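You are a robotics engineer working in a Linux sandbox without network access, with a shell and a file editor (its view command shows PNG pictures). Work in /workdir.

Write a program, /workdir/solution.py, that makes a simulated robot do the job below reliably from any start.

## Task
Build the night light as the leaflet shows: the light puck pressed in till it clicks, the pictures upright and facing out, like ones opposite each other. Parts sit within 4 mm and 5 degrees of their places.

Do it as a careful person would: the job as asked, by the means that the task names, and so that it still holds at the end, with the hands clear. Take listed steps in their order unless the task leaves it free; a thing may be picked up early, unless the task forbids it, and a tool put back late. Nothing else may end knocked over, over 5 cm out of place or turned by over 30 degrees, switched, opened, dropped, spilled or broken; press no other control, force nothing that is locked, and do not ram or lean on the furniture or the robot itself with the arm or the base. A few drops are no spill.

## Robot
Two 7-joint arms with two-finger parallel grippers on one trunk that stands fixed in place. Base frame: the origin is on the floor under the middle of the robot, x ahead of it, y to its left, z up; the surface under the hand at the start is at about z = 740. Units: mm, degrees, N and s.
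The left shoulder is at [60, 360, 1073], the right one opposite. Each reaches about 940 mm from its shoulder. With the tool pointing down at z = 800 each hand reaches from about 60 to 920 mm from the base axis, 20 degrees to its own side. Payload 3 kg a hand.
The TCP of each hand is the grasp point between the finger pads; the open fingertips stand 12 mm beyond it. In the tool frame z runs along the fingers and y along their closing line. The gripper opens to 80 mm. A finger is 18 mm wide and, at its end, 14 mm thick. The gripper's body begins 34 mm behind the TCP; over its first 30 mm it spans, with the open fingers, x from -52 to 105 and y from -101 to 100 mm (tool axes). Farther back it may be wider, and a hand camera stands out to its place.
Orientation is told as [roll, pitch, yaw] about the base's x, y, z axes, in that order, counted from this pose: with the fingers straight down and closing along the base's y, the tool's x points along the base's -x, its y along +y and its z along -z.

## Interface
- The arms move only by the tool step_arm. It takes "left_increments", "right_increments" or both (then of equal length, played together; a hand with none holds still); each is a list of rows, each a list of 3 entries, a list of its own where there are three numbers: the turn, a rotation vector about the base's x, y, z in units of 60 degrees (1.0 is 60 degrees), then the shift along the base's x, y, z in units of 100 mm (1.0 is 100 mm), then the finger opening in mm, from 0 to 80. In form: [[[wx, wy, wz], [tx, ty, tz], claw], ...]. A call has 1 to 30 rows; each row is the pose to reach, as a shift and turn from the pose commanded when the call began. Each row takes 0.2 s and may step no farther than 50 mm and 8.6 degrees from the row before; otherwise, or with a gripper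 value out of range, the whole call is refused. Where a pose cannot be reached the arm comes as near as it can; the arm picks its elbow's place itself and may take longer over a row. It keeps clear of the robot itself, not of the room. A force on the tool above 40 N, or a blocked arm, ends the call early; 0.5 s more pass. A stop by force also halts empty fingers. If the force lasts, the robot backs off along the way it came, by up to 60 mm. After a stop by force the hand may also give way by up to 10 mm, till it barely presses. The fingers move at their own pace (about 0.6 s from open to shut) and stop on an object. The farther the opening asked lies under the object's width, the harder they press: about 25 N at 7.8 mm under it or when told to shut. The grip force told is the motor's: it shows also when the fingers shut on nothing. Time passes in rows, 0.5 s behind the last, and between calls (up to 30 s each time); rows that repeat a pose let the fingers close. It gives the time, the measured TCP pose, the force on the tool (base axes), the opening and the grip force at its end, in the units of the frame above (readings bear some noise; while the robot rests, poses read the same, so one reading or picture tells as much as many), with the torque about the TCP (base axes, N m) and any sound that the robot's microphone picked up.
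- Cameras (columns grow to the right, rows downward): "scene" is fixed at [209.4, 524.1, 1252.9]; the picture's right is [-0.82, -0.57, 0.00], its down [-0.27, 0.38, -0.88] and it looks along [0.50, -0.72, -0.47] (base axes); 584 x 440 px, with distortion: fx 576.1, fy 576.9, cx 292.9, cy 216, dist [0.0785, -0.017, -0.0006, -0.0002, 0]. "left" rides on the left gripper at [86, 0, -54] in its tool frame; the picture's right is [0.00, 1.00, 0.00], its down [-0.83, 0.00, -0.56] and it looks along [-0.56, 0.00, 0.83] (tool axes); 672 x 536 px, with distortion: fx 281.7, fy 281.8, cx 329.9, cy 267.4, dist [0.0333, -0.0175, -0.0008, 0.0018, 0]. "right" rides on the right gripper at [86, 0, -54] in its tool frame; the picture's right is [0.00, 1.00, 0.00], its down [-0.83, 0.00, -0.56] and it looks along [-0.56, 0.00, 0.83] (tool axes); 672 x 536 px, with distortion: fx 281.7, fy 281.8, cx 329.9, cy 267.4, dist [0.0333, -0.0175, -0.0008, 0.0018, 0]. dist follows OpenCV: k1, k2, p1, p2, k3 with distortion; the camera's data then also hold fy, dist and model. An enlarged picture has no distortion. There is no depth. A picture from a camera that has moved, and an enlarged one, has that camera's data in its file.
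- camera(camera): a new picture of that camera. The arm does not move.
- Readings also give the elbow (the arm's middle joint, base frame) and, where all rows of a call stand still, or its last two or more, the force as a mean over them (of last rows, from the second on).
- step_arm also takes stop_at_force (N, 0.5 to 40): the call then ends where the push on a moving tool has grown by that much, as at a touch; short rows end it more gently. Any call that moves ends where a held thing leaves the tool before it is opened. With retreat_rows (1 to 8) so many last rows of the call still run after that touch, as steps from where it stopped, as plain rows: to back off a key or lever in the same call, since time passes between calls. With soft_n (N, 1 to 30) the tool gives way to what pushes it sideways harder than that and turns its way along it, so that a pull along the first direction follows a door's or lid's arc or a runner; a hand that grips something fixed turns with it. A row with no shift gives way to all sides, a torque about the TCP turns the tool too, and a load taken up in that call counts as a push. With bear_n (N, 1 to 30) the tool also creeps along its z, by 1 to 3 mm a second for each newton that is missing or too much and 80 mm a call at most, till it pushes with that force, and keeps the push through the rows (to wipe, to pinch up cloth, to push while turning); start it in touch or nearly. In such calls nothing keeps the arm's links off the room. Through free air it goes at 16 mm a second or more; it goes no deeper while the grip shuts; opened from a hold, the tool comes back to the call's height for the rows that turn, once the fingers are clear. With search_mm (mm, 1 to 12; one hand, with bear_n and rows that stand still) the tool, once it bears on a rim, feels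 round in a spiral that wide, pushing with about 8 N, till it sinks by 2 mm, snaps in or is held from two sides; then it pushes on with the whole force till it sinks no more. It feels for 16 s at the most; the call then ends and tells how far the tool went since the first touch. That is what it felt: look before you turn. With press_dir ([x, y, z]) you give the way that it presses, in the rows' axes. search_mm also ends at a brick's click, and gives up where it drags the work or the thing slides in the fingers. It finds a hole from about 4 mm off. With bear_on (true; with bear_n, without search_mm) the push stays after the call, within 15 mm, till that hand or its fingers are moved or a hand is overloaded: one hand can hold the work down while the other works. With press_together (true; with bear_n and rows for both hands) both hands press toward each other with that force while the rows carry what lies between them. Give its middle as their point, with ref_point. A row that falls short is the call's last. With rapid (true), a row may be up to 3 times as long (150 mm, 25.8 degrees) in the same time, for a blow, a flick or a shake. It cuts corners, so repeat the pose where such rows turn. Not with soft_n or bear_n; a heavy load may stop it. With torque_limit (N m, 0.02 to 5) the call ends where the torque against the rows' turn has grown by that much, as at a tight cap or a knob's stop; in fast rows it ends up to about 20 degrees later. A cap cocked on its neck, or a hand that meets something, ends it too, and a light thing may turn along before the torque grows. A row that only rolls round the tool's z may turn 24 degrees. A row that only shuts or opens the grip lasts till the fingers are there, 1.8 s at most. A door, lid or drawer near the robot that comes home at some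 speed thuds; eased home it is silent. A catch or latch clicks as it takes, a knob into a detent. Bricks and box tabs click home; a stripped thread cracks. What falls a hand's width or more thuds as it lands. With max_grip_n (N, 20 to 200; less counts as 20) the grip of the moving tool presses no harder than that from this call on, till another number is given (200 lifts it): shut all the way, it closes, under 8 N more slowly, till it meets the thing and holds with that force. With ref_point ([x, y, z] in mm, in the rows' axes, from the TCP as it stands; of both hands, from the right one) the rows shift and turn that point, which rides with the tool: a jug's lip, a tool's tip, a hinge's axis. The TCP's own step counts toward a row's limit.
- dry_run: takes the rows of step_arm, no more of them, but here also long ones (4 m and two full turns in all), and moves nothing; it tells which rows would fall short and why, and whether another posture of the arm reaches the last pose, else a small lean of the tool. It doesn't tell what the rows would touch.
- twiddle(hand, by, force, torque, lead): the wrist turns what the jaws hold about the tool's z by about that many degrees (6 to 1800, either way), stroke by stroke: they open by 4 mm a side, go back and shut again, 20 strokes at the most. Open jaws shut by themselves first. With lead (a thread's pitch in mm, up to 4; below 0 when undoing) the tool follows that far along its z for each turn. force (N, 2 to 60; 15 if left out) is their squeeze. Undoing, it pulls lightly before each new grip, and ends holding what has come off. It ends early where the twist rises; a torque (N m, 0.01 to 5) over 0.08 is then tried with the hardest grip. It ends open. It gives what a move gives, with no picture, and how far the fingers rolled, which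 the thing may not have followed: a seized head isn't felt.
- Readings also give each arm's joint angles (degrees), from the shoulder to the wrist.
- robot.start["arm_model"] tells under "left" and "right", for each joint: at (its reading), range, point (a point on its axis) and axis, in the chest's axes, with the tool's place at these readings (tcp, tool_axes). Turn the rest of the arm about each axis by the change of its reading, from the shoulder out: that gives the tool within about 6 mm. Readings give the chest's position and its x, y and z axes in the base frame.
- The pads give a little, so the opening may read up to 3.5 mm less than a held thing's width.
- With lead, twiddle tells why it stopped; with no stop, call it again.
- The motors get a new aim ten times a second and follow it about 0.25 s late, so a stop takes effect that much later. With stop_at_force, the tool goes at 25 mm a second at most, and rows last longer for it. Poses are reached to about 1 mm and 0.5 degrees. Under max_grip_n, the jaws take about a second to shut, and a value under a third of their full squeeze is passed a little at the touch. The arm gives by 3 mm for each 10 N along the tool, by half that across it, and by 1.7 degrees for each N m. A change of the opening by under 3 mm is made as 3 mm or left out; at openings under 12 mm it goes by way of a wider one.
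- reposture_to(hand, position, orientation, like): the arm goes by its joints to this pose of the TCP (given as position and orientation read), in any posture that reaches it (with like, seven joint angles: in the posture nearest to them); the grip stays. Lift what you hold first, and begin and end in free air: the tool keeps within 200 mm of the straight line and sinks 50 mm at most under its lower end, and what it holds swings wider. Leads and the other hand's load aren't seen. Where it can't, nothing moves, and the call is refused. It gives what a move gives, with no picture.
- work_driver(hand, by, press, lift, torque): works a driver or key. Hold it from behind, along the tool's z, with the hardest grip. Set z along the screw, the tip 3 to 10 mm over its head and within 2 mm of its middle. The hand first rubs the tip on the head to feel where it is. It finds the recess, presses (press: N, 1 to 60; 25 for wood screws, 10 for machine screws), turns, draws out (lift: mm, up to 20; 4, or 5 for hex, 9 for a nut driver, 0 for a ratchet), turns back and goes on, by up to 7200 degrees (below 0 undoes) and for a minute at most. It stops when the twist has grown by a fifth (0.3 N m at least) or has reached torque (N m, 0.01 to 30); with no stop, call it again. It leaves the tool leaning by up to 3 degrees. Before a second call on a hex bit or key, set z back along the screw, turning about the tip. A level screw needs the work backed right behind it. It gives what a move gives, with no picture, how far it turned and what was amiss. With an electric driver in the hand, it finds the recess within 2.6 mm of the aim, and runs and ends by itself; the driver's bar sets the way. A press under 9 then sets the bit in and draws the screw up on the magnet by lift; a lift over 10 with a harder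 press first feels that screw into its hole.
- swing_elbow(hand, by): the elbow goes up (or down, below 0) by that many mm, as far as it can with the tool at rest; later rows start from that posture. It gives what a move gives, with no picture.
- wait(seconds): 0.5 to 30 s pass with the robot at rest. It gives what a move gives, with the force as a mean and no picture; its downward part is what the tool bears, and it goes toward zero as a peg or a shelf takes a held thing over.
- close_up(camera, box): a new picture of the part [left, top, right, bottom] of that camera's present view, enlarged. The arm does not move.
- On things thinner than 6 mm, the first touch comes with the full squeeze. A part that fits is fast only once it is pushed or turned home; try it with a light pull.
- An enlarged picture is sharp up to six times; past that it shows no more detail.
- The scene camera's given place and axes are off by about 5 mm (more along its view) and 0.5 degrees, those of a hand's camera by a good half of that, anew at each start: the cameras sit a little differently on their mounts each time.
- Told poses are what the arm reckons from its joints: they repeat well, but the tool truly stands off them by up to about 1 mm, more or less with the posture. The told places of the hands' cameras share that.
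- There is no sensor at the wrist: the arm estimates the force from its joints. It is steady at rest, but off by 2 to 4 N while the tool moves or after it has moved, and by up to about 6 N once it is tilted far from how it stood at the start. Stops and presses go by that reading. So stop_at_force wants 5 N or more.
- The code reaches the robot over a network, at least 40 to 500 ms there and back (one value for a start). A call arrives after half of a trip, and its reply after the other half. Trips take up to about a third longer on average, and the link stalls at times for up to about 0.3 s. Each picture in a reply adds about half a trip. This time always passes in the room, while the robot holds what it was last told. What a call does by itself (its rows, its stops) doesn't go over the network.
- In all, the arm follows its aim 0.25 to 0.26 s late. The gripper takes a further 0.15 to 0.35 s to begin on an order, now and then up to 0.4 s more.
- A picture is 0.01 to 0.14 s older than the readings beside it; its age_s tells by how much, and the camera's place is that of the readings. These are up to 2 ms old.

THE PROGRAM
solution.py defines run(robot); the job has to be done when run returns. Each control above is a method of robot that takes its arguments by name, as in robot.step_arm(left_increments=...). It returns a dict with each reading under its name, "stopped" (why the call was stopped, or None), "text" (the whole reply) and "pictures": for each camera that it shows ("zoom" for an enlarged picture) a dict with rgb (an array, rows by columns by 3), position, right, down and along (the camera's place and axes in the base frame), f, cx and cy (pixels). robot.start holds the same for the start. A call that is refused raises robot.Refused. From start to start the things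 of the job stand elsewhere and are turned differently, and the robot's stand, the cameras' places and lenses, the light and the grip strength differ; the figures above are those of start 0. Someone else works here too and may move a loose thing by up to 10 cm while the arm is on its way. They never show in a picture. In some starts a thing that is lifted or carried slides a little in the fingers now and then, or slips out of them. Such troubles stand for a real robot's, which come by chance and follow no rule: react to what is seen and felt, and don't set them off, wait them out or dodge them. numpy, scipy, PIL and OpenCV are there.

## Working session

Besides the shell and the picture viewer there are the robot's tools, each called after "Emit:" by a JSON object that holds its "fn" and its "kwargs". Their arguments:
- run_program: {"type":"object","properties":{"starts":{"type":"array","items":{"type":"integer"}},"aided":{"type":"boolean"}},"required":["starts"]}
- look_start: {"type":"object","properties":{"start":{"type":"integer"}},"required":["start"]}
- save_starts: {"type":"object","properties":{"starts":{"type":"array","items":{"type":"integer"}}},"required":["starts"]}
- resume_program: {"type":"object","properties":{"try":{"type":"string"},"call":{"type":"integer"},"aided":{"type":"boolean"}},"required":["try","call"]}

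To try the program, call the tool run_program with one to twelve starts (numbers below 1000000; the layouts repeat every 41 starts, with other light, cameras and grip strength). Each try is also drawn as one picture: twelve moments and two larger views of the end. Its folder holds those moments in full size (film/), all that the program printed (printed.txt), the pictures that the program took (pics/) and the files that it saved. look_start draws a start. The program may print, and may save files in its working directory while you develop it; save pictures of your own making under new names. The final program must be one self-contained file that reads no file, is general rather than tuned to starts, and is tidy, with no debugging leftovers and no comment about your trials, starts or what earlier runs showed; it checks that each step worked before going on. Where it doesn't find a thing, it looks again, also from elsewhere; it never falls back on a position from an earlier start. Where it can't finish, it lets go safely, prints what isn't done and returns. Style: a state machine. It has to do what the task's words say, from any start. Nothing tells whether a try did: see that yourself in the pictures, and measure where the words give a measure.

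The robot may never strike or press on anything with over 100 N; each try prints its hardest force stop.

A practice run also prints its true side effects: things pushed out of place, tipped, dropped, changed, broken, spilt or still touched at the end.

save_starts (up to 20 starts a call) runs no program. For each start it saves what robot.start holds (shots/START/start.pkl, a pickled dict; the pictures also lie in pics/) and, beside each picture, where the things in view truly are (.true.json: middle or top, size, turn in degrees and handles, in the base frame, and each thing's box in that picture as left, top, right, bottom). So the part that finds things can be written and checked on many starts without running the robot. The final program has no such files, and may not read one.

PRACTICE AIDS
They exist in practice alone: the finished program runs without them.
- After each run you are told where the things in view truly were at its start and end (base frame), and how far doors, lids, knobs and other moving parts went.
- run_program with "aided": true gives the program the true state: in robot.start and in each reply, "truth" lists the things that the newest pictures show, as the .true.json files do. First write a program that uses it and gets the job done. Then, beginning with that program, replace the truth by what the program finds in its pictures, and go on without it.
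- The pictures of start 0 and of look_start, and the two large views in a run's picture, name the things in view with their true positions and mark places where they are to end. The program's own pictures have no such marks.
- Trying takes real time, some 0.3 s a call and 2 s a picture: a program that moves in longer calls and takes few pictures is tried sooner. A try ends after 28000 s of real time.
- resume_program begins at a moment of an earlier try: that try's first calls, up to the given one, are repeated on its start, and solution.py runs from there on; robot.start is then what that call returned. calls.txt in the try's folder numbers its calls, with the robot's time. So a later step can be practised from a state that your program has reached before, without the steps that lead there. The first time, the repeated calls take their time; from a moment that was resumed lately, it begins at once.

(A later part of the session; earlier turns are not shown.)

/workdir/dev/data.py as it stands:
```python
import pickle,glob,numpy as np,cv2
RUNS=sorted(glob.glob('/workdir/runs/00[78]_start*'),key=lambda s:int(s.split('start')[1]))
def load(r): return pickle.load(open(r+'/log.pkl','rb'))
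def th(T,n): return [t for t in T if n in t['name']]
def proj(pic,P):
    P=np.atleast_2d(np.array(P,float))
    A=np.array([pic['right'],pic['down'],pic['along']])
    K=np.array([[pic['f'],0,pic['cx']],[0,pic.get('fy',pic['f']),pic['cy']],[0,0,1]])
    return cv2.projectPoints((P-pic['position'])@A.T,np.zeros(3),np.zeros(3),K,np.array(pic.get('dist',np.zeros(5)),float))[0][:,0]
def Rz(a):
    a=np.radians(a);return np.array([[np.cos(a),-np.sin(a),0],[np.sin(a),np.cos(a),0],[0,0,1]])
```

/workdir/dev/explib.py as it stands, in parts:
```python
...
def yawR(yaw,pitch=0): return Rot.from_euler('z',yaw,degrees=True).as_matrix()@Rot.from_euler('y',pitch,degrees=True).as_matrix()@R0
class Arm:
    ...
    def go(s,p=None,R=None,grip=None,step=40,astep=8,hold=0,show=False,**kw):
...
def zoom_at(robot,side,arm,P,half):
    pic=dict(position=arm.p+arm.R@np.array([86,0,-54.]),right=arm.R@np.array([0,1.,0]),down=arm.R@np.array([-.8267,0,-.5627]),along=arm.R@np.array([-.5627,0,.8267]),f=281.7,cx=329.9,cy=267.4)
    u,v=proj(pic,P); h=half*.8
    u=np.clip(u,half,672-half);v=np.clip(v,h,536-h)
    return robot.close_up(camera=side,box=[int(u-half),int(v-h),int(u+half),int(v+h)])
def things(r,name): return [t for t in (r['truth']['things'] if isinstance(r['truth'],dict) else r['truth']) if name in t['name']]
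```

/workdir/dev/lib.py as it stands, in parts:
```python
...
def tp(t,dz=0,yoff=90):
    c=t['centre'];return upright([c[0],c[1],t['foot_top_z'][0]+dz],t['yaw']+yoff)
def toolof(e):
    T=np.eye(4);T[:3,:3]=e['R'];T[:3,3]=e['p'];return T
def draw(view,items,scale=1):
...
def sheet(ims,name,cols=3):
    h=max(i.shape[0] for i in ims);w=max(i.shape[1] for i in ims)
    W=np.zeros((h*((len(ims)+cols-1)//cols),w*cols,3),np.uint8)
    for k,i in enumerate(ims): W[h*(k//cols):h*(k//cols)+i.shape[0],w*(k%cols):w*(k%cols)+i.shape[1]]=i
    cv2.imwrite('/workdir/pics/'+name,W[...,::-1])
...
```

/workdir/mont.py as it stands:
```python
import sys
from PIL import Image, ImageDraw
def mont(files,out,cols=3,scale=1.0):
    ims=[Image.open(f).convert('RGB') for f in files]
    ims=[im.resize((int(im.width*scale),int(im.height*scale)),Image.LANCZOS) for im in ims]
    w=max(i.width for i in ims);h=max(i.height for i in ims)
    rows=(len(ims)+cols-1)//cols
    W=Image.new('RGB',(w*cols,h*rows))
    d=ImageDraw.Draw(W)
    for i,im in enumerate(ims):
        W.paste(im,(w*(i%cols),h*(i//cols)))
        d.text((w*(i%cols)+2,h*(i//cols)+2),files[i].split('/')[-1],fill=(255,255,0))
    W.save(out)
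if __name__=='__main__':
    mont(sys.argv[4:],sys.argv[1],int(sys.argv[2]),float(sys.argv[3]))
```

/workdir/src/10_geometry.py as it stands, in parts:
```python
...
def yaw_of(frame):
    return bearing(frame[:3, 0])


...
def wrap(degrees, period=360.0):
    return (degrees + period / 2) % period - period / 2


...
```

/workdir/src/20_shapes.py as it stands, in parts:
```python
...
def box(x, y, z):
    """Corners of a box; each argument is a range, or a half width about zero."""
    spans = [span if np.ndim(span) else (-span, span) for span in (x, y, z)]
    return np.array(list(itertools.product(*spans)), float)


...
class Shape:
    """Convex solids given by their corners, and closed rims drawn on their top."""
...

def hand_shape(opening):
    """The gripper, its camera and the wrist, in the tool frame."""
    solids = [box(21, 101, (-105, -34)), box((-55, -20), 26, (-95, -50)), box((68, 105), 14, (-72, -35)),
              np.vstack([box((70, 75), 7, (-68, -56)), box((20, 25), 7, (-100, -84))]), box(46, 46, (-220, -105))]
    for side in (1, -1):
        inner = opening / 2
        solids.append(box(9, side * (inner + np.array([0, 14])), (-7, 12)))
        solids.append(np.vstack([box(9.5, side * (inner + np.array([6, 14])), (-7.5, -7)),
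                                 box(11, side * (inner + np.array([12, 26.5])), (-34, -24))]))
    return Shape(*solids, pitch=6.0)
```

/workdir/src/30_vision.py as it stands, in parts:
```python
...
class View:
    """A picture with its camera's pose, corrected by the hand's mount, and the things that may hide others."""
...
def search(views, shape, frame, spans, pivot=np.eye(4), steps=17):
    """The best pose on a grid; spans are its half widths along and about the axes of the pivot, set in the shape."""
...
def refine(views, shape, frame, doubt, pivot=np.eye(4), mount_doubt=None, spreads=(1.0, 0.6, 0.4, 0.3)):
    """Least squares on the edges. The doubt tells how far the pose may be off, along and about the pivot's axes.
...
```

```bash
cd /workdir/src; python3 - <<'EOF'
s=open('20_shapes.py').read()
a=s.index('def hand_shape')
s=s[:a]+'''@functools.lru_cache(maxsize=None)
def gripper_shape(opening):
    """The gripper's body and fingers, in the tool frame."""
    solids = [box(21, 101, (-105, -34))]
    for side in (1, -1):
        inner = opening / 2
        solids.append(box(9, side * (inner + np.array([0, 14])), (-7, 12)))
        solids.append(np.vstack([box(9.5, side * (inner + np.array([6, 14])), (-7.5, -7)),
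                                 box(11, side * (inner + np.array([12, 26.5])), (-34, -24))]))
    return Shape(*solids, pitch=6.0)


CAMERA_AND_WRIST = Shape(box((68, 105), 14, (-72, -35)), box((-55, -20), 26, (-95, -50)), box(46, 46, (-220, -105)),
                         np.vstack([box((70, 75), 7, (-68, -56)), box((20, 25), 7, (-100, -84))]), pitch=6.0)

'''
open('20_shapes.py','w').write(s)
s=open('10_geometry.py').read()
open('10_geometry.py','w').write('import functools\n'+s)
EOF
cd ../dev; sed -i 's/hand_shape(e\[.opening.\])/gripper_shape(round(e["opening"]))/' c2.py; python3 c2.py
```

```text
0 left M [-3.33  1.78  1.27] [-0.11  0.12  0.13] err [-0.31  0.72 -0.  ] 0.97 [1.   0.99 0.98 1.   0.97] [ 0.08 -0.04 -0.09 -0.03  0.04 -0.05 -0.06  0.03  0.03  0.14] 1.2
0 right M [-0.93  2.05 -5.97] [-0.22  0.04 -0.07] err [-0.49 -0.34 -0.  ] 0.98 [0.72 0.62 1.   1.   1.  ] [ 0.02 -0.17 -0.07  0.04  0.05 -0.01  0.07  0.05 -0.05  0.15] 1.0
1 left M [ 1.95  0.49 -2.26] [-0.02  0.07  0.21] err [ 0.34 -1.29 -0.  ] 0.93 [0.84 0.91 0.99 1.   0.94] [-0.14  0.14  0.09 -0.03 -0.01 -0.04  0.02 -0.01 -0.02  0.  ] 1.1
1 right M [0.12 2.02 0.37] [ 0.2  -0.09  0.36] err [ 0.4  -0.27 -0.  ] 0.92 [0.98 1.   1.   0.93 0.97] [ 0.01  0.05  0.   -0.1  -0.08  0.08  0.08 -0.1   0.03  0.1 ] 1.0
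2 left M [-0.16  0.39 -0.41] [-0.46  0.18  0.23] err [-0.23 -1.34 -0.  ] 0.97 [0.93 0.97 1.   1.   0.99] [ 0.03  0.07  0.01 -0.03  0.03  0.05  0.   -0.02 -0.07  0.01] 0.9
2 right M [0.51 2.77 2.53] [ 0.1   0.21 -0.03] err [-0.12  0.34 -0.  ] 0.93 [0.96 0.98 1.   0.9  0.98] [-0.04 -0.02  0.01  0.06 -0.03 -0.03  0.03 -0.01  0.02  0.48] 0.8
3 left M [-1.    2.43  2.92] [ 0.01  0.02 -0.17] err [-0.32  0.43  0.  ] 0.93 [0.99 0.96 0.99 0.98 1.  ] [-0.07 -0.38  0.07  0.01 -0.06  0.05 -0.01 -0.03  0.06 -0.04] 0.8
3 right M [-0.62  0.67 -6.46] [-0.18 -0.08  0.07] err [ 0.67 -0.41 -0.  ] 0.95 [0.98 0.67 1.   0.74 0.99] [-0.05 -0.1  -0.06  0.2   0.02 -0.11  0.06 -0.07  0.06  0.23] 0.9
4 left M [-0.63  2.69 -6.72] [-0.08 -0.32  0.34] err [ 0.1  -0.59 -0.  ] 0.9 [0.86 0.75 0.98 1.   0.96] [ 0.01 -0.08  0.01  0.18 -0.12 -0.32  0.24 -0.2   0.02  0.13] 0.7
4 right M [ 2.09 -0.38  5.14] [ 0.45 -0.55  0.2 ] err [-0.6  -0.24 -0.  ] 0.86 [0.95 0.5  0.94 0.82 0.96] [ 0.1   0.32 -0.02 -0.14 -0.01  0.26 -0.05 -0.03  0.03 -0.28] 0.8
5 left M [2.37 1.12 6.79] [-0.11 -0.43 -0.72] err [ 0.18 -0.72  0.  ] 0.83 [0.99 0.99 1.   1.   1.  ] [-0.13 -1.25  0.03 -0.03  0.25  0.46 -0.04  0.11  0.04 -0.15] 0.8
5 right M [-2.82  1.01  1.93] [ 0.29  0.28 -0.29] err [-1.43  0.82 -0.  ] 0.85 [1.   1.   1.   0.99 0.98] [ 1.21  0.02  0.07 -0.04  0.   -0.25 -0.02  0.15 -0.07 -0.11] 0.8
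6 left M [-1.36  0.01 -3.15] [-0.12  0.16  0.15] err [ 0.47  0.76 -0.  ] 0.9 [1.   0.98 0.99 1.   1.  ] [-0.23 -0.85  0.08  0.11 -0.04  0.37  0.01  0.03  0.06 -0.13] 0.7
6 right M [-0.33  1.96  1.29] [ 0.27 -0.13  0.33] err [-1.22 -0.1  -0.  ] 0.9 [0.99 0.99 1.   1.   1.  ] [-0.07  0.06  0.15  0.04 -0.04 -0.05  0.04 -0.42  0.11  0.24] 0.9
7 left M [-2.  -1.5 -1.2] [-0.03 -0.14 -0.38] err [1.7  0.37 0.  ] 0.91 [0.83 0.91 0.99 0.94 0.92] [-0.03  0.1   0.1   0.27 -0.1  -0.11  0.11 -0.14 -0.05  0.08] 0.8
7 right M [3.61 0.01 5.46] [ 0.19 -0.33 -0.3 ] err [-0.44  1.29  0.  ] 0.92 [0.96 0.99 0.97 0.97 0.83] [ 0.    0.08 -0.04 -0.08 -0.05  0.24  0.04 -0.17  0.1   0.03] 0.8
8 left M [ 0.35 -0.74 -3.73] [ 0.1  -0.03  0.18] err [ 0.36  0.12 -0.  ] 0.97 [1.   1.   0.98 0.99 0.98] [ 0.01  0.02  0.    0.06 -0.1  -0.13  0.06  0.21 -0.01  0.06] 0.8
8 right M [-2.49  2.    1.85] [ 0.18  0.12 -0.31] err [-0.66 -0.42 -0.  ] 0.94 [0.99 0.98 1.   0.89 0.99] [ 0.01 -0.18 -0.05  0.18  0.08 -0.04 -0.01  0.04 -0.04 -0.01] 0.7
9 left M [-2.8   2.75  2.44] [ 0.25  0.26 -0.03] err [-0.56 -0.17  0.  ] 0.91 [0.83 0.88 1.   1.   0.92] [ 0.1  -0.13 -0.09  0.1  -0.08  0.02 -0.37  0.    0.1  -0.  ] 0.8
9 right M [-2.42  2.29  0.15] [-0.01 -0.08  0.14] err [ 0.1   1.19 -0.  ] 0.93 [0.99 0.91 0.95 0.97 0.98] [-0.06 -0.03 -0.01  0.11  0.07 -0.46  0.   -0.03  0.02 -0.04] 0.7
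10 left M [-4.13 -0.78  0.06] [ 0.3  -0.15 -0.16] err [-0.05 -0.04  0.  ] 0.95 [0.92 0.91 0.98 1.   0.98] [-0.17 -0.05  0.14 -0.05  0.06  0.1   0.08  0.64 -0.05 -0.11] 0.7
10 right M [ 0.4   1.2  -0.16] [ 0.13 -0.32 -0.  ] err [ 0.56  0.6  -0.  ] 0.95 [0.93 0.99 1.   0.91 0.9 ] [-0.05 -0.14 -0.03  0.09  0.04 -0.1   0.01 -0.24  0.05  0.11] 0.7
12 left M [-2.44 -0.57  3.82] [-0.04  0.11 -0.12] err [0.74 1.39 0.  ] 0.97 [0.98 0.99 0.97 1.   0.92] [-0.18  0.05  0.08  0.09 -0.03 -0.09  0.08  0.01 -0.04 -0.22] 0.8
12 right M [ 2.79  2.96 -0.52] [ 0.03 -0.11 -0.12] err [-1.72  0.84 -0.  ] 0.93 [0.94 0.96 1.   0.82 0.99] [-0.03  0.01 -0.01  0.17  0.03 -0.02  0.   -0.04  0.02 -0.08] 0.8
13 left M [1.74 1.95 8.37] [-0.15  0.43  0.36] err [-0.85 -1.38  0.  ] 0.95 [0.94 0.97 0.99 1.   0.93] [ 0.17 -0.01 -0.09  0.04 -0.06 -0.19  0.03 -0.03  0.04  0.28] 0.8
13 right M [ 1.9   1.77 -6.57] [-0.16 -0.08  0.13] err [-0.54 -0.07 -0.  ] 0.93 [0.98 0.52 1.   0.97 0.94] [-0.07  0.01  0.02  0.03 -0.12  0.01  0.02 -0.15  0.11  0.13] 0.8
15 left M [ 1.16  0.41 -1.25] [-0.06 -0.1  -0.16] err [ 0.14 -0.11 -0.  ] 0.89 [0.89 0.94 0.97 1.   0.97] [-0.06  0.08  0.13  0.02 -0.03  0.07  0.61 -0.1  -0.04 -0.07] 0.8
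15 right M [ 0.73 -1.92 -5.43] [0.22 0.23 0.3 ] err [ 0.75  0.57 -0.  ] 0.93 [0.97 0.99 1.   0.91 0.99] [ 0.04 -0.08 -0.14 -0.05  0.    0.12  0.14 -0.09  0.08  0.2 ] 0.9
17 left M [-1.12  0.36 -3.13] [0.16 0.23 0.23] err [ 0.77 -0.87 -0.  ] 0.84 [0.89 0.92 0.91 0.99 0.96] [ 0.07  0.26  0.01 -0.06  0.27  0.06 -0.02 -0.06 -0.35  0.99] 0.9
17 right M [-0.4   0.29 -2.82] [0.19 0.1  0.01] err [-0.09 -0.3  -0.  ] 0.86 [0.97 0.92 0.99 0.98 0.92] [ 0.01  0.   -0.74  0.02  0.    0.34  0.03 -0.16  0.04  0.01] 0.9
18 left M [0.12 2.12 5.18] [-0.01 -0.04  0.23] err [ 0.08 -0.99  0.  ] 0.97 [1.   0.99 1.   1.   1.  ] [ 0.09  0.02 -0.05 -0.01  0.02 -0.42  0.01 -0.   -0.04  0.12] 0.8
18 right M [ 0.21 -1.19 -0.61] [-0.06 -0.08 -0.17] err [0.78 1.97 0.  ] 0.95 [0.97 1.   1.   1.   0.99] [-0.02 -0.04 -0.04  0.04 -0.    0.02  0.05 -0.09  0.05  0.23] 0.9
19 left M [-0.35 -2.73  0.87] [-0.04 -0.09  0.5 ] err [-0.97  0.9   0.  ] 0.93 [0.99 0.95 1.   0.96 1.  ] [ 0.03 -0.01 -0.04  0.15  0.13 -0.12  0.43  0.04 -0.17  0.07] 0.9
19 right M [1.57 1.78 3.14] [ 0.12 -0.09  0.03] err [-0.87 -0.45 -0.  ] 0.83 [0.99 1.   1.   1.   1.  ] [ 0.64  0.01  0.03 -0.07 -0.02 -0.07  0.07  0.09 -0.13  0.99] 0.7
```

View /workdir/pics/m.png

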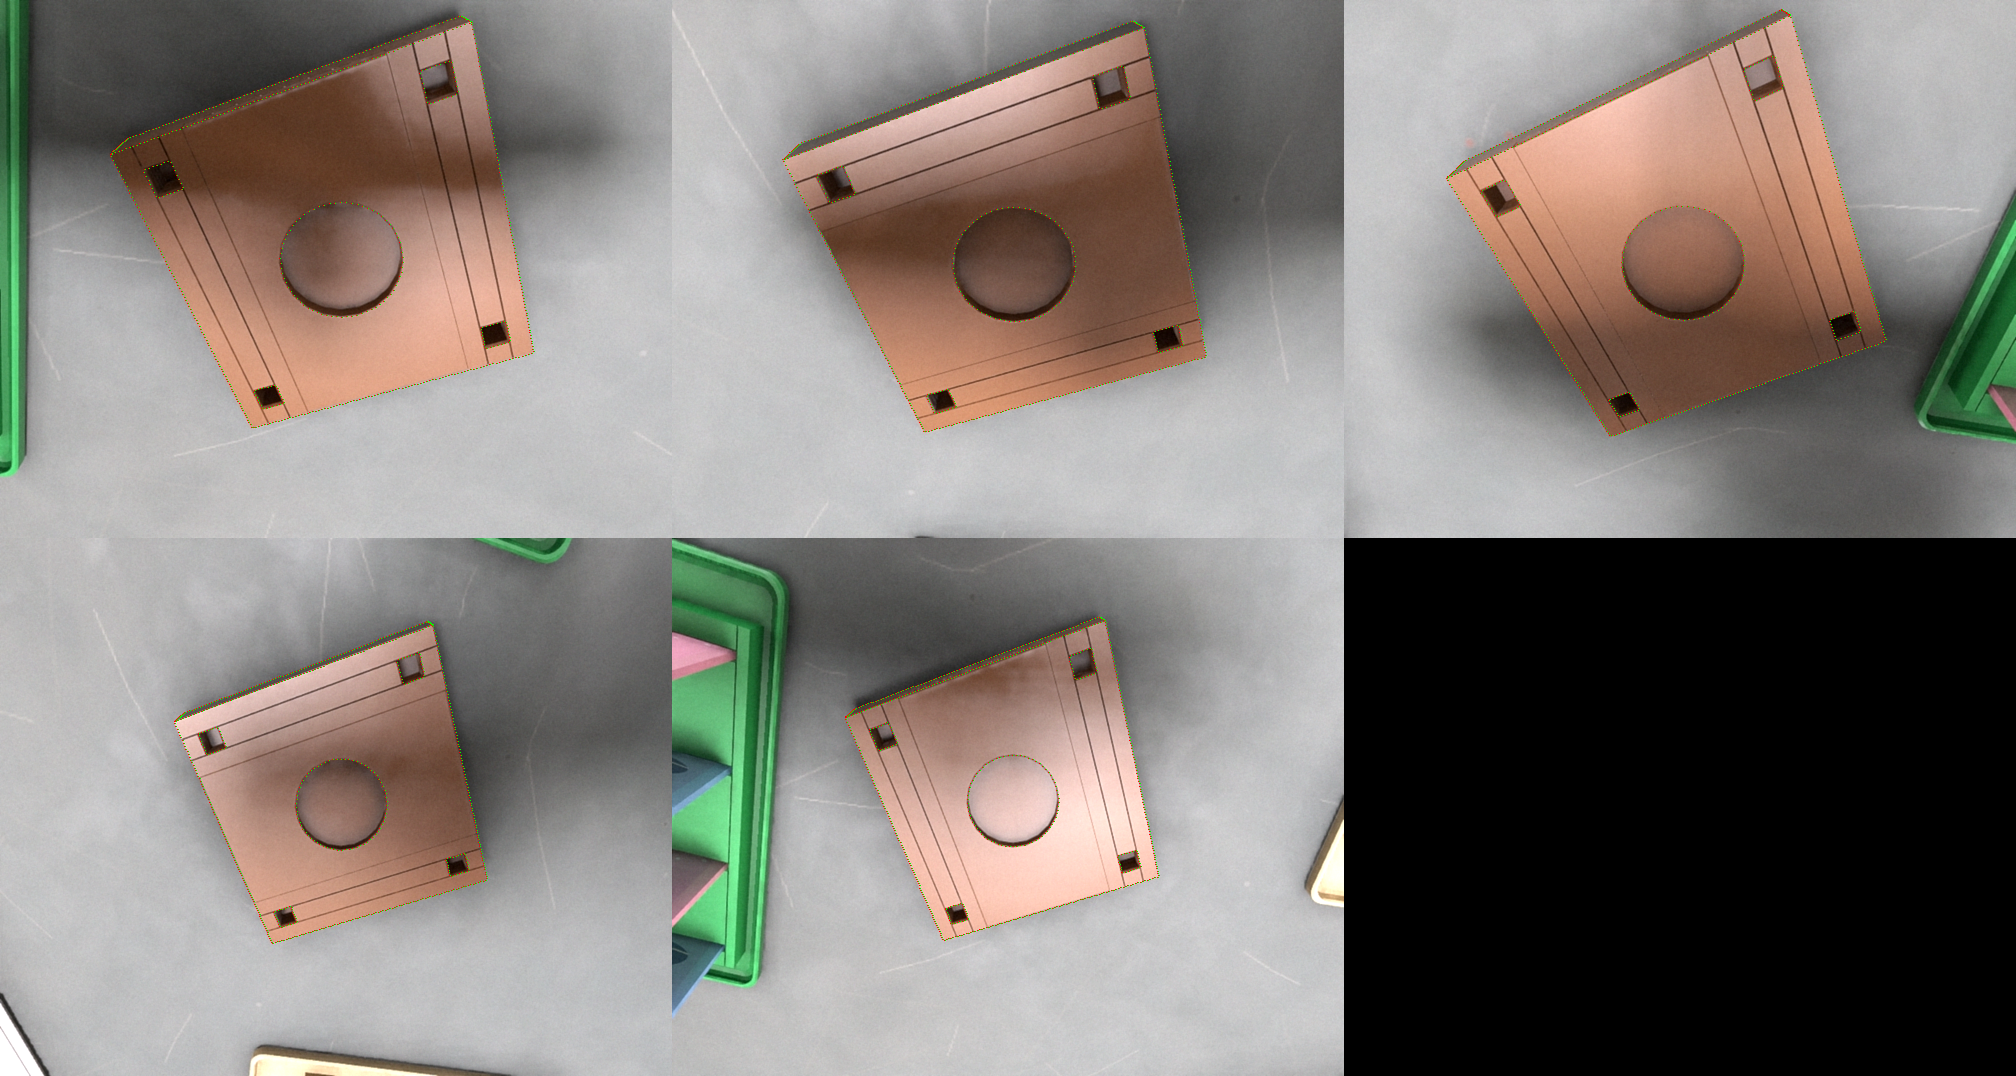

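```bash
cd /workdir/dev; cat > c3.py <<'EOF'
from lib import *
import pickle,sys
cal=pickle.load(open('cal.pkl','rb'))
ims=[]
for r in RUNS:
    log,T=load(r)
    line=r.split('start')[1]
    posts=sorted(th(T,'post'),key=lambda t:t['centre'][1]);pans=sorted(th(T,'panel'),key=lambda t:t['centre'][0])
    for tag,side,shape,F,sp in (('puck','left',PUCK,tp(th(T,'puck')[0]),0),('dif','left',DIFFUSER,tp(th(T,'diffuser')[0]),0),('post','left',POST,tp(posts[1],13),3),('panel','right',PANEL,tp(pans[1]),2),('roof','right',ROOF,tp(th(T,'roof')[0]),2)):
        M,white,_=cal[r,side]
        e=[e for e in log if e['tag']==tag and e['kind']=='zoom'][0]
        v=View(e['pic'],M,white,[(gripper_shape(80),toolof(e),2)])
        f=search([v],shape,F,[4,4,0,0,0,sp]); f,s=refine([v],shape,f,[3,3,.5,0,0,sp])
        line+=f' | {tag} {f[:3,3]-F[:3,3]} {wrap(yaw_of(f)-yaw_of(F)):.1f} s{s:.2f}'
        if r==RUNS[int(sys.argv[1])]: ims.append(draw(v,[(shape,f)],1.5))
    print(line)
sheet(ims,'m.png',2)
EOF
python3 c3.py 2
```

```text
0 | puck [-0.2   0.6   0.18] 0.0 s0.87 | dif [-3.09  0.34 -0.03] 0.0 s0.80 | post [-0.18  0.27 -0.25] -0.1 s0.90 | panel [-0.6  -0.57  0.56] 0.3 s0.98 | roof [-0.39 -0.73  0.69] 0.3 s0.85
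1 | puck [-0.17 -1.    0.24] -0.0 s0.85 | dif [-2.43 -0.76  0.02] -0.0 s0.79 | post [ 0.52 -1.09 -0.41] 0.2 s0.91 | panel [-0.3  -0.27  0.49] -0.7 s0.98 | roof [-0.13  1.6   0.96] -0.7 s0.58
2 | puck [-0.12 -1.35 -0.04] 0.0 s0.86 | dif [-3.18 -1.36 -0.15] 0.0 s0.79 | post [ 0.56 -1.2  -0.53] -0.1 s0.90 | panel [0.41 0.19 0.39] 0.2 s0.98 | roof [0.06 0.6  0.95] 0.2 s0.87
3 | puck [-0.54  0.4   0.15] -0.0 s0.87 | dif [-2.74 -0.04  0.  ] 0.0 s0.77 | post [-0.93  0.33 -0.32] 0.2 s0.93 | panel [ 0.48 -0.29  0.2 ] 0.3 s0.98 | roof [-0.1  -0.48  0.95] 0.3 s0.89
4 | puck [ 0.4   0.86 -0.  ] -0.0 s0.84 | dif [-2.96  0.73 -0.13] 0.0 s0.81 | post [ 0.17  0.15 -0.54] -0.4 s0.89 | panel [-0.9  -2.37  0.57] -1.1 s0.95 | roof [-0.29  0.29  0.71] -1.0 s0.81
5 | puck [ 0.67 -0.19 -0.21] -0.0 s0.92 | dif [-1.95 -0.06 -0.13] 0.0 s0.76 | post [ 1.17  1.12 -0.57] 1.5 s0.89 | panel [-0.45  1.05  0.07] 0.3 s0.99 | roof [-1.35  1.03  0.74] 0.4 s0.91
6 | puck [0.58 1.31 0.2 ] 0.0 s0.91 | dif [-2.2   1.79 -0.09] 0.0 s0.74 | post [ 0.84  1.5  -0.17] -0.2 s0.90 | panel [-0.89 -0.89  0.13] -0.5 s0.93 | roof [-0.47  1.56  1.73] -0.4 s0.57
7 | puck [1.86 0.66 0.14] 0.0 s0.93 | dif [-0.96  0.68  0.02] -0.0 s0.74 | post [ 1.96  0.96 -0.49] 0.4 s0.89 | panel [-0.51  1.42  0.15] 0.9 s0.96 | roof [0.26 2.36 1.08] 0.8 s0.60
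8 | puck [0.08 1.21 0.21] 0.0 s0.89 | dif [-1.88  0.66  0.05] 0.0 s0.79 | post [ 0.21  0.86 -0.13] -0.2 s0.91 | panel [-0.57 -2.34  0.1 ] 0.4 s0.93 | roof [-1.41  1.28  1.03] 0.3 s0.57
9 | puck [-0.27  0.06 -0.02] -0.0 s0.85 | dif [-3.06 -0.64  0.03] -0.0 s0.81 | post [-0.03 -0.55 -0.16] -0.8 s0.92 | panel [ 1.12 -1.2   0.1 ] -0.3 s0.91 | roof [-0.35  1.39  0.96] -0.4 s0.86
10 | puck [-0.17 -0.26  0.16] 0.0 s0.87 | dif [-2.03 -0.71 -0.04] -0.0 s0.75 | post [ 0.23 -1.36 -0.39] -0.1 s0.89 | panel [ 0.96 -1.63  0.24] -0.2 s0.94 | roof [0.6  1.59 1.14] -0.2 s0.55
12 | puck [0.75 1.68 0.25] 0.0 s0.86 | dif [-1.87  0.67 -0.02] -0.0 s0.78 | post [ 0.69  1.49 -0.23] 0.3 s0.89 | panel [-1.74 -1.87  0.17] 0.0 s0.96 | roof [-1.61  2.18  1.1 ] 0.2 s0.57
13 | puck [-0.88 -1.36 -0.1 ] -0.0 s0.87 | dif [-3.41 -1.38 -0.19] -0.0 s0.67 | post [-0.62 -1.31 -0.8 ] -0.0 s0.91 | panel [-0.77 -0.75  0.45] -0.4 s0.97 | roof [-0.39  1.49  0.92] -0.4 s0.55
15 | puck [-0.41  0.31  0.31] 0.0 s0.85 | dif [-2.72  0.42  0.08] 0.0 s0.83 | post [-0.36  0.3  -0.18] -0.4 s0.92 | panel [-0.65 -4.44  0.19] -0.0 s0.90 | roof [0.6  0.68 0.99] 0.1 s0.87
17 | puck [0.38 0.05 0.17] 0.0 s0.84 | dif [-2.07 -0.49 -0.11] 0.0 s0.78 | post [ 0.89 -0.65 -0.76] -0.6 s0.89 | panel [ 0.57 -1.58  0.16] -0.1 s0.93 | roof [-0.15 -0.67  0.69] -0.0 s0.81
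18 | puck [ 0.87 -1.57  0.19] -0.0 s0.92 | dif [-1.9  -0.81  0.03] 0.0 s0.74 | post [ 0.9  -1.64 -0.35] -0.8 s0.90 | panel [ 1.39 -1.33  0.19] 0.2 s0.94 | roof [0.76 1.01 0.95] 0.2 s0.77
19 | puck [-0.5   0.41  0.31] -0.0 s0.90 | dif [-3.81  0.82 -0.02] 0.0 s0.80 | post [-1.3   0.6  -0.12] -0.5 s0.90 | panel [-1.33 -3.1   0.52] -0.1 s0.93 | roof [-1.32 -0.11  0.99] 0.1 s0.91
```

View /workdir/pics/m.png

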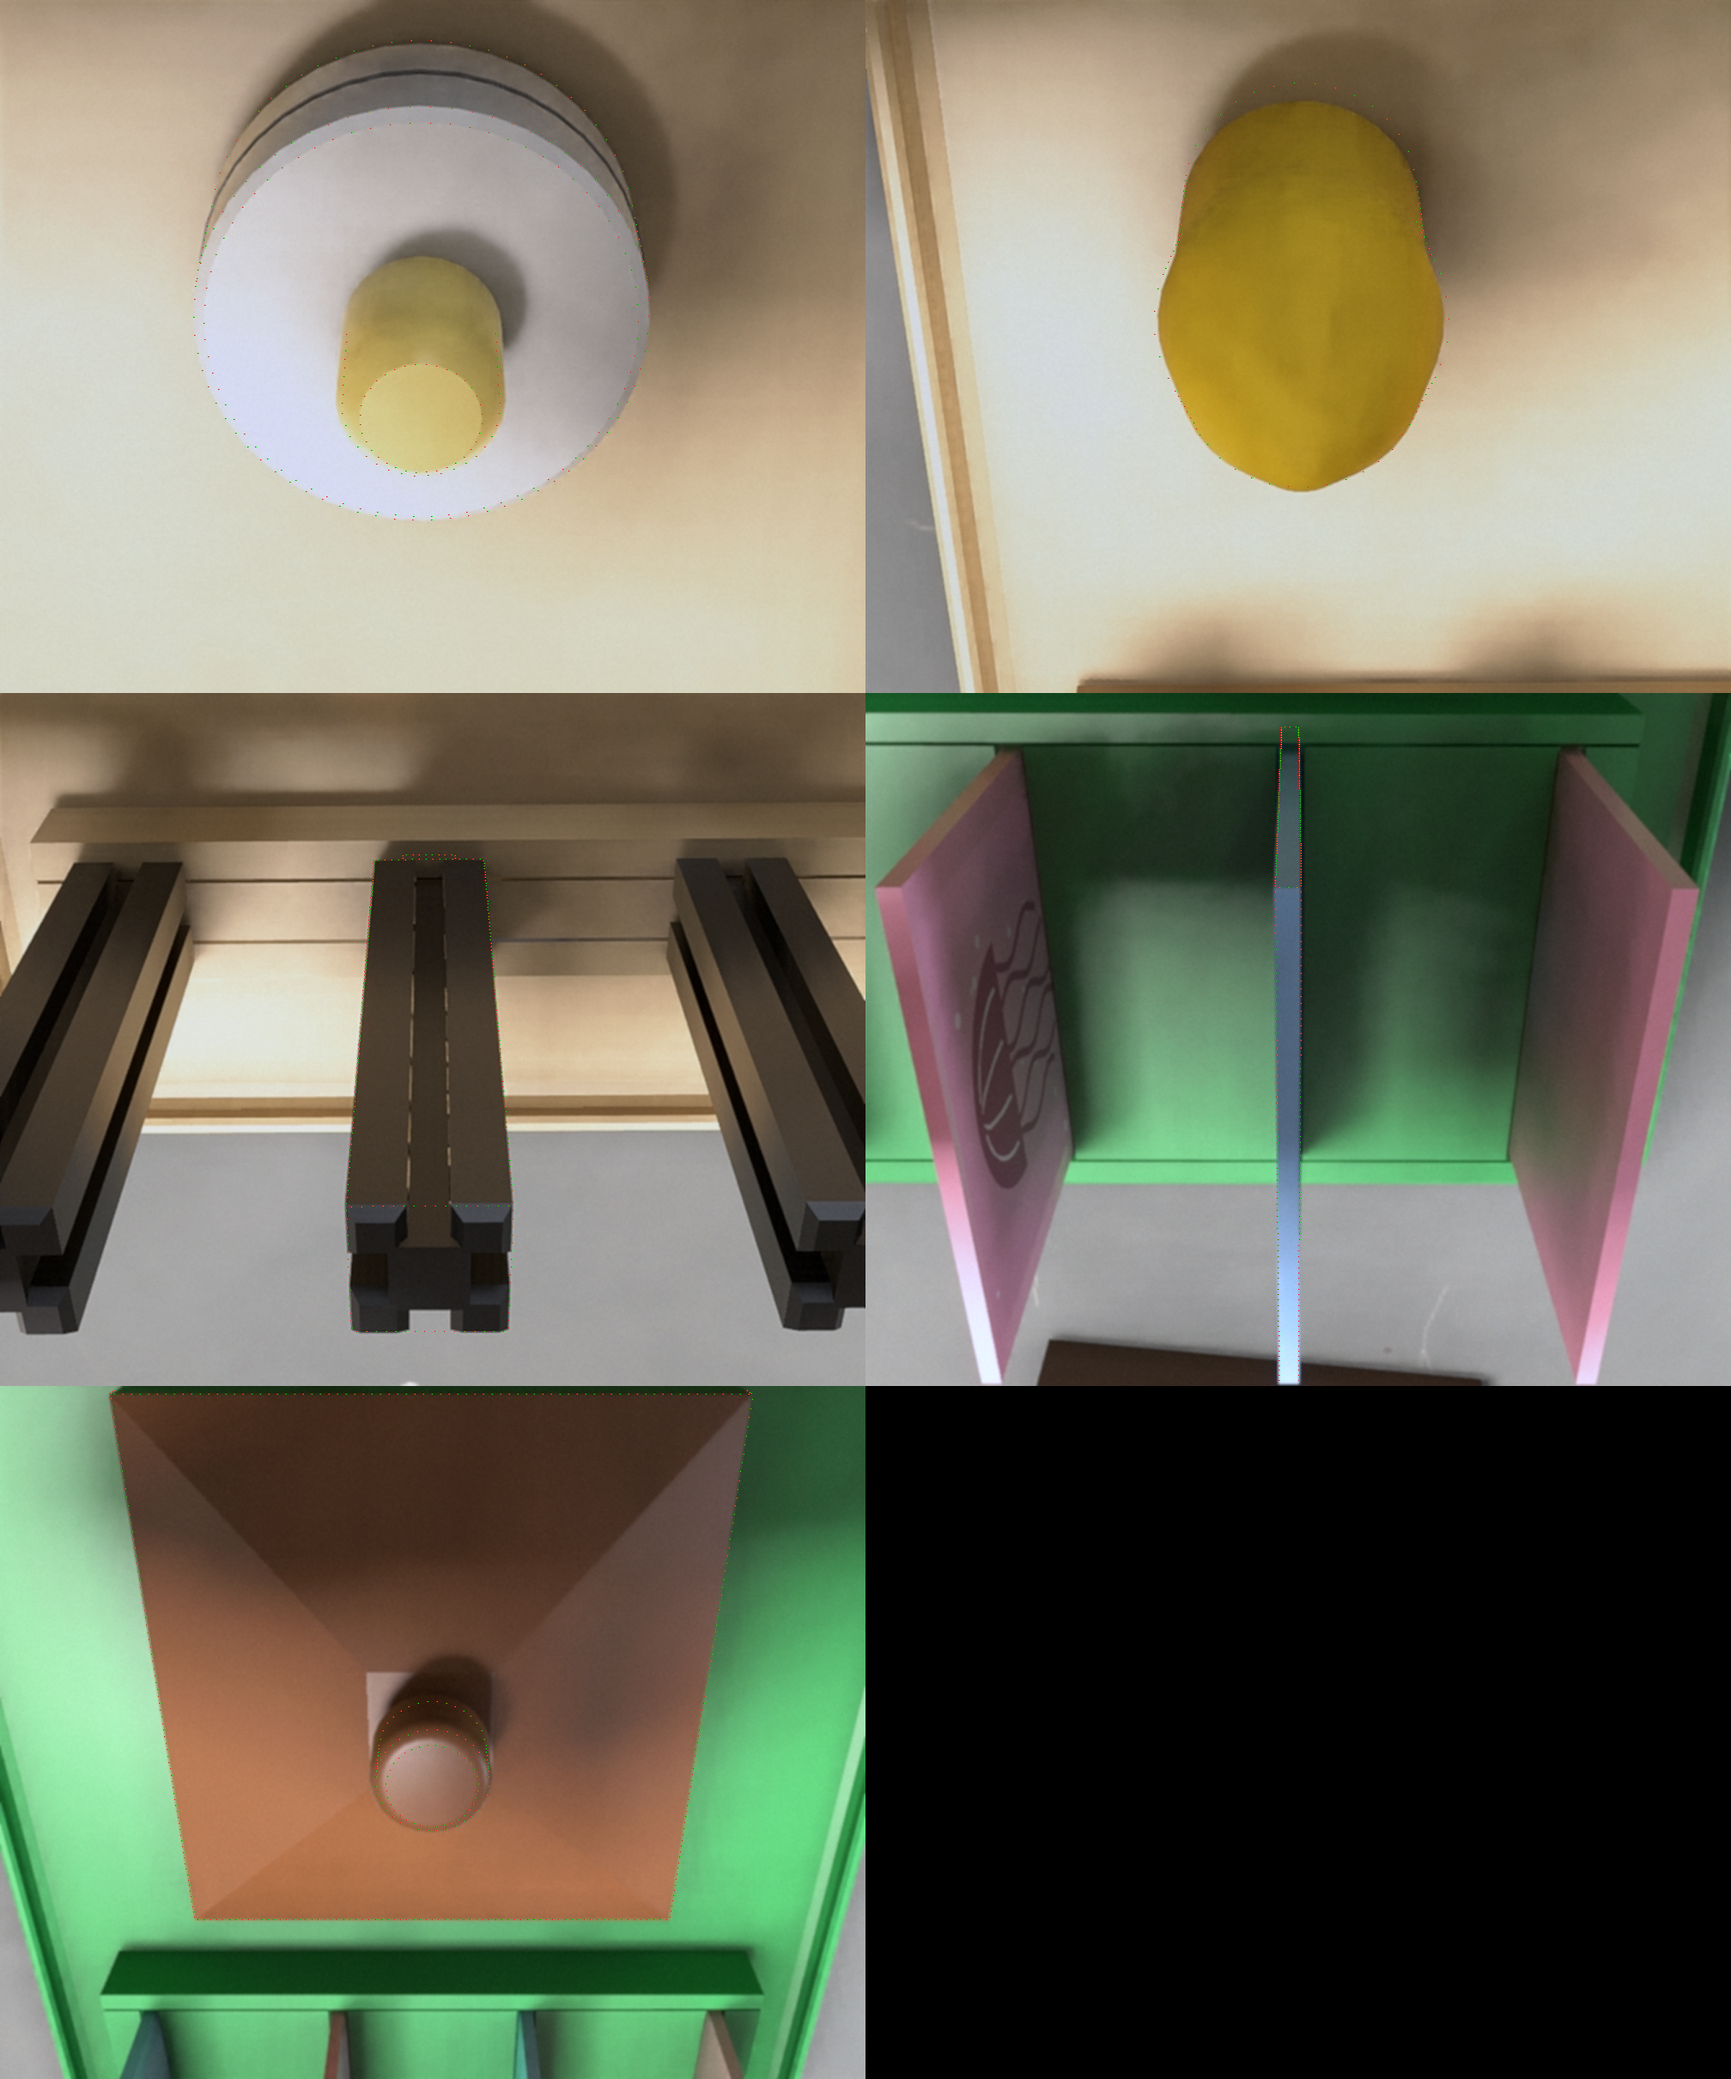

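```bash
cd /workdir; cat > dev/e5.py <<'EOF'
def run(robot):
    L=Arm(robot,'left');R=Arm(robot,'right')
    log=[]
    def keep(tag,A,B,r):
        for k,p in r['pictures'].items(): log.append(dict(tag=tag,side=A.side,kind=k,pic=p,p=A.p.copy(),R=A.R.copy(),p2=B.p.copy(),R2=B.R.copy(),opening=A.opening,o2=B.opening))
        return r
    T=robot.start
    posts=sorted([t['centre'] for t in things(T,'post')],key=lambda c:c[1])
    puck=np.array(things(T,'puck')[0]['centre'])
    dif=np.array(things(T,'diffuser')[0]['centre'])
    roof=np.array(things(T,'roof')[0]['centre'])
    yr=things(T,'roof')[0]['yaw']+90
    yp=things(T,'post')[0]['yaw']+90
    L.go([560,300,1050])
    R.go([520,-150,1050],yawR(90,-56))
    cam=R.p+R.R@[86,0,-54]
    def side(tag,c,z,op,dz,half,grip=25):
        L.go([c[0],c[1],920],yawR(yp),grip=op)
        L.go([c[0],c[1],z],step=15,stop_at_force=8)
        L.go(grip=0,hold=4,max_grip_n=grip)
        L.go(L.cp+[0,0,40],step=10)
        keep(tag+'own',L,R,zoom_at(robot,'left',L,L.p+[0,0,-dz],110))
        L.go(L.cp+[0,0,160])
        for yaw in (0,-90):
            for d in half:
                L.go([520,50,cam[2]+d],yawR(yaw))
                keep(tag,R,L,zoom_at(robot,'right',R,L.p+[0,0,-d],60))
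        L.go([c[0],c[1],z+200],yawR(yp))
        L.go([c[0],c[1],z+20])
        L.go([c[0],c[1],z-1],step=2,stop_at_force=8)
        L.go(grip=op,hold=3)
        L.go(L.cp+[0,0,200])
    side('dif',dif,779,50,10,[5])
    side('puck',puck,777,30,10,[18])
    side('post',posts[1],835,30,40,[-8,80],40)
    L.go([520,150,1050],yawR(-90,-56),grip=80)
    cam=L.p+L.R@[86,0,-54]
    R.go([roof[0],roof[1],950],yawR(yr+90),grip=40)
    R.go([roof[0],roof[1],789],step=15,stop_at_force=8)
    R.go(grip=0,hold=4,max_grip_n=60)
    R.go(R.cp+[0,0,200])
    keep('roofown',R,L,robot.camera(camera='right'))
    R.go([520,-90,cam[2]+35],yawR(90))
    keep('roof',L,R,zoom_at(robot,'left',L,R.p+[0,0,-25],90))
    R.go([520,-90,cam[2]+0],yawR(90,-70))
    keep('roof',L,R,zoom_at(robot,'left',L,R.p+R.R[:,2]*40,110))
    R.go([520,-90,cam[2]+20],yawR(90,-40))
    keep('roof',L,R,zoom_at(robot,'left',L,R.p+R.R[:,2]*40,110))
    R.go([roof[0],roof[1],980],yawR(yr+90))
    R.go([roof[0],roof[1],800])
    R.go([roof[0],roof[1],788],step=2,stop_at_force=8)
    R.go(grip=40,hold=3)
    R.go(R.cp+[0,0,200])
    pickle.dump(log,open('log.pkl','wb'))
EOF
cat dev/explib.py dev/e5.py | sed 's/^        print(s.side.*/        if r["stopped"] or grip==0: print(s.side,s.p,s.opening,r[s.side+"_grasp_force"],r["stopped"])/' > solution.py
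```

```text
(no output)
```

Emit:
{"fn": "run_program", "kwargs": {"starts": [1], "aided": true}}

```text
start 1: the program ran to its end; ended at 142 s after 68 calls; force stops 0; side effects: none; picture: runs/009_start1/film.png
truly, at the start (base frame, mm): lamp base middle [741.0, -25.0, 750.0], turned -140.0 degrees; yellow diffuser middle [678.0, 180.0, 772.0], turned 11.0 degrees; lamp post middle [780.0, 293.0, 794.0], turned -93.0 degrees; lamp post middle [778.0, 249.0, 794.0], turned -93.0 degrees; lamp post middle [776.0, 206.0, 794.0], turned -93.0 degrees; lamp post middle [774.0, 162.0, 794.0], turned -93.0 degrees; whale panel middle [826.0, -207.0, 785.0], turned -97.0 degrees; jellyfish panel middle [780.0, -201.0, 785.0], turned -97.0 degrees; jellyfish panel middle [689.0, -190.0, 785.0], turned -97.0 degrees; whale panel middle [735.0, -196.0, 785.0], turned -97.0 degrees; lamp roof middle [743.0, -316.0, 768.0], turned -97.0 degrees; light puck middle [684.0, 272.0, 761.0], turned -93.0 degrees; beige lamp tray middle [722.0, 230.0, 749.0], turned -93.0 degrees; green lamp tray middle [749.0, -264.0, 751.0], turned -97.0 degrees
truly, at the end (base frame, mm): lamp base middle [741.0, -25.0, 750.0], turned -140.0 degrees; yellow diffuser middle [678.0, 180.0, 772.0], turned 11.0 degrees; lamp post middle [780.0, 293.0, 794.0], turned -93.0 degrees; lamp post middle [778.0, 249.0, 794.0], turned -93.0 degrees; lamp post middle [776.0, 205.0, 794.0], turned -93.0 degrees; lamp post middle [774.0, 162.0, 794.0], turned -93.0 degrees; whale panel middle [826.0, -207.0, 785.0], turned -97.0 degrees; jellyfish panel middle [780.0, -201.0, 785.0], turned -97.0 degrees; jellyfish panel middle [689.0, -190.0, 785.0], turned -97.0 degrees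; whale panel middle [735.0, -196.0, 785.0], turned -97.0 degrees; lamp roof middle [744.0, -316.0, 768.0], turned -97.0 degrees; light puck middle [739.0, 232.0, 761.0], turned -92.0 degrees; green lamp tray middle [749.0, -264.0, 751.0], turned -97.0 degrees; beige lamp tray middle [722.0, 230.0, 749.0], turned -93.0 degrees
left [678.  180.3 779.5] 27.9 21.9 None
left [677.9 180.2 779.5] 27.9 22.1 stopped in row 11 (left hand): the force on the tool changed by as much as was asked; the commanded pose now lies on the row's line, as far along as the tool got
left [683.8 272.1 776.6] 0.0 12.0 None
left [775.9 205.9 834.8] 15.9 41.1 None
right [ 743.5 -316.3  789.4] 20.7 41.0 None
```

```bash
cd /workdir; python3 mont.py pics/m.png 4 .7 $(ls runs/009_start1/pics/*.png | sed -n 4,30p)
```

```text
(no output)
```

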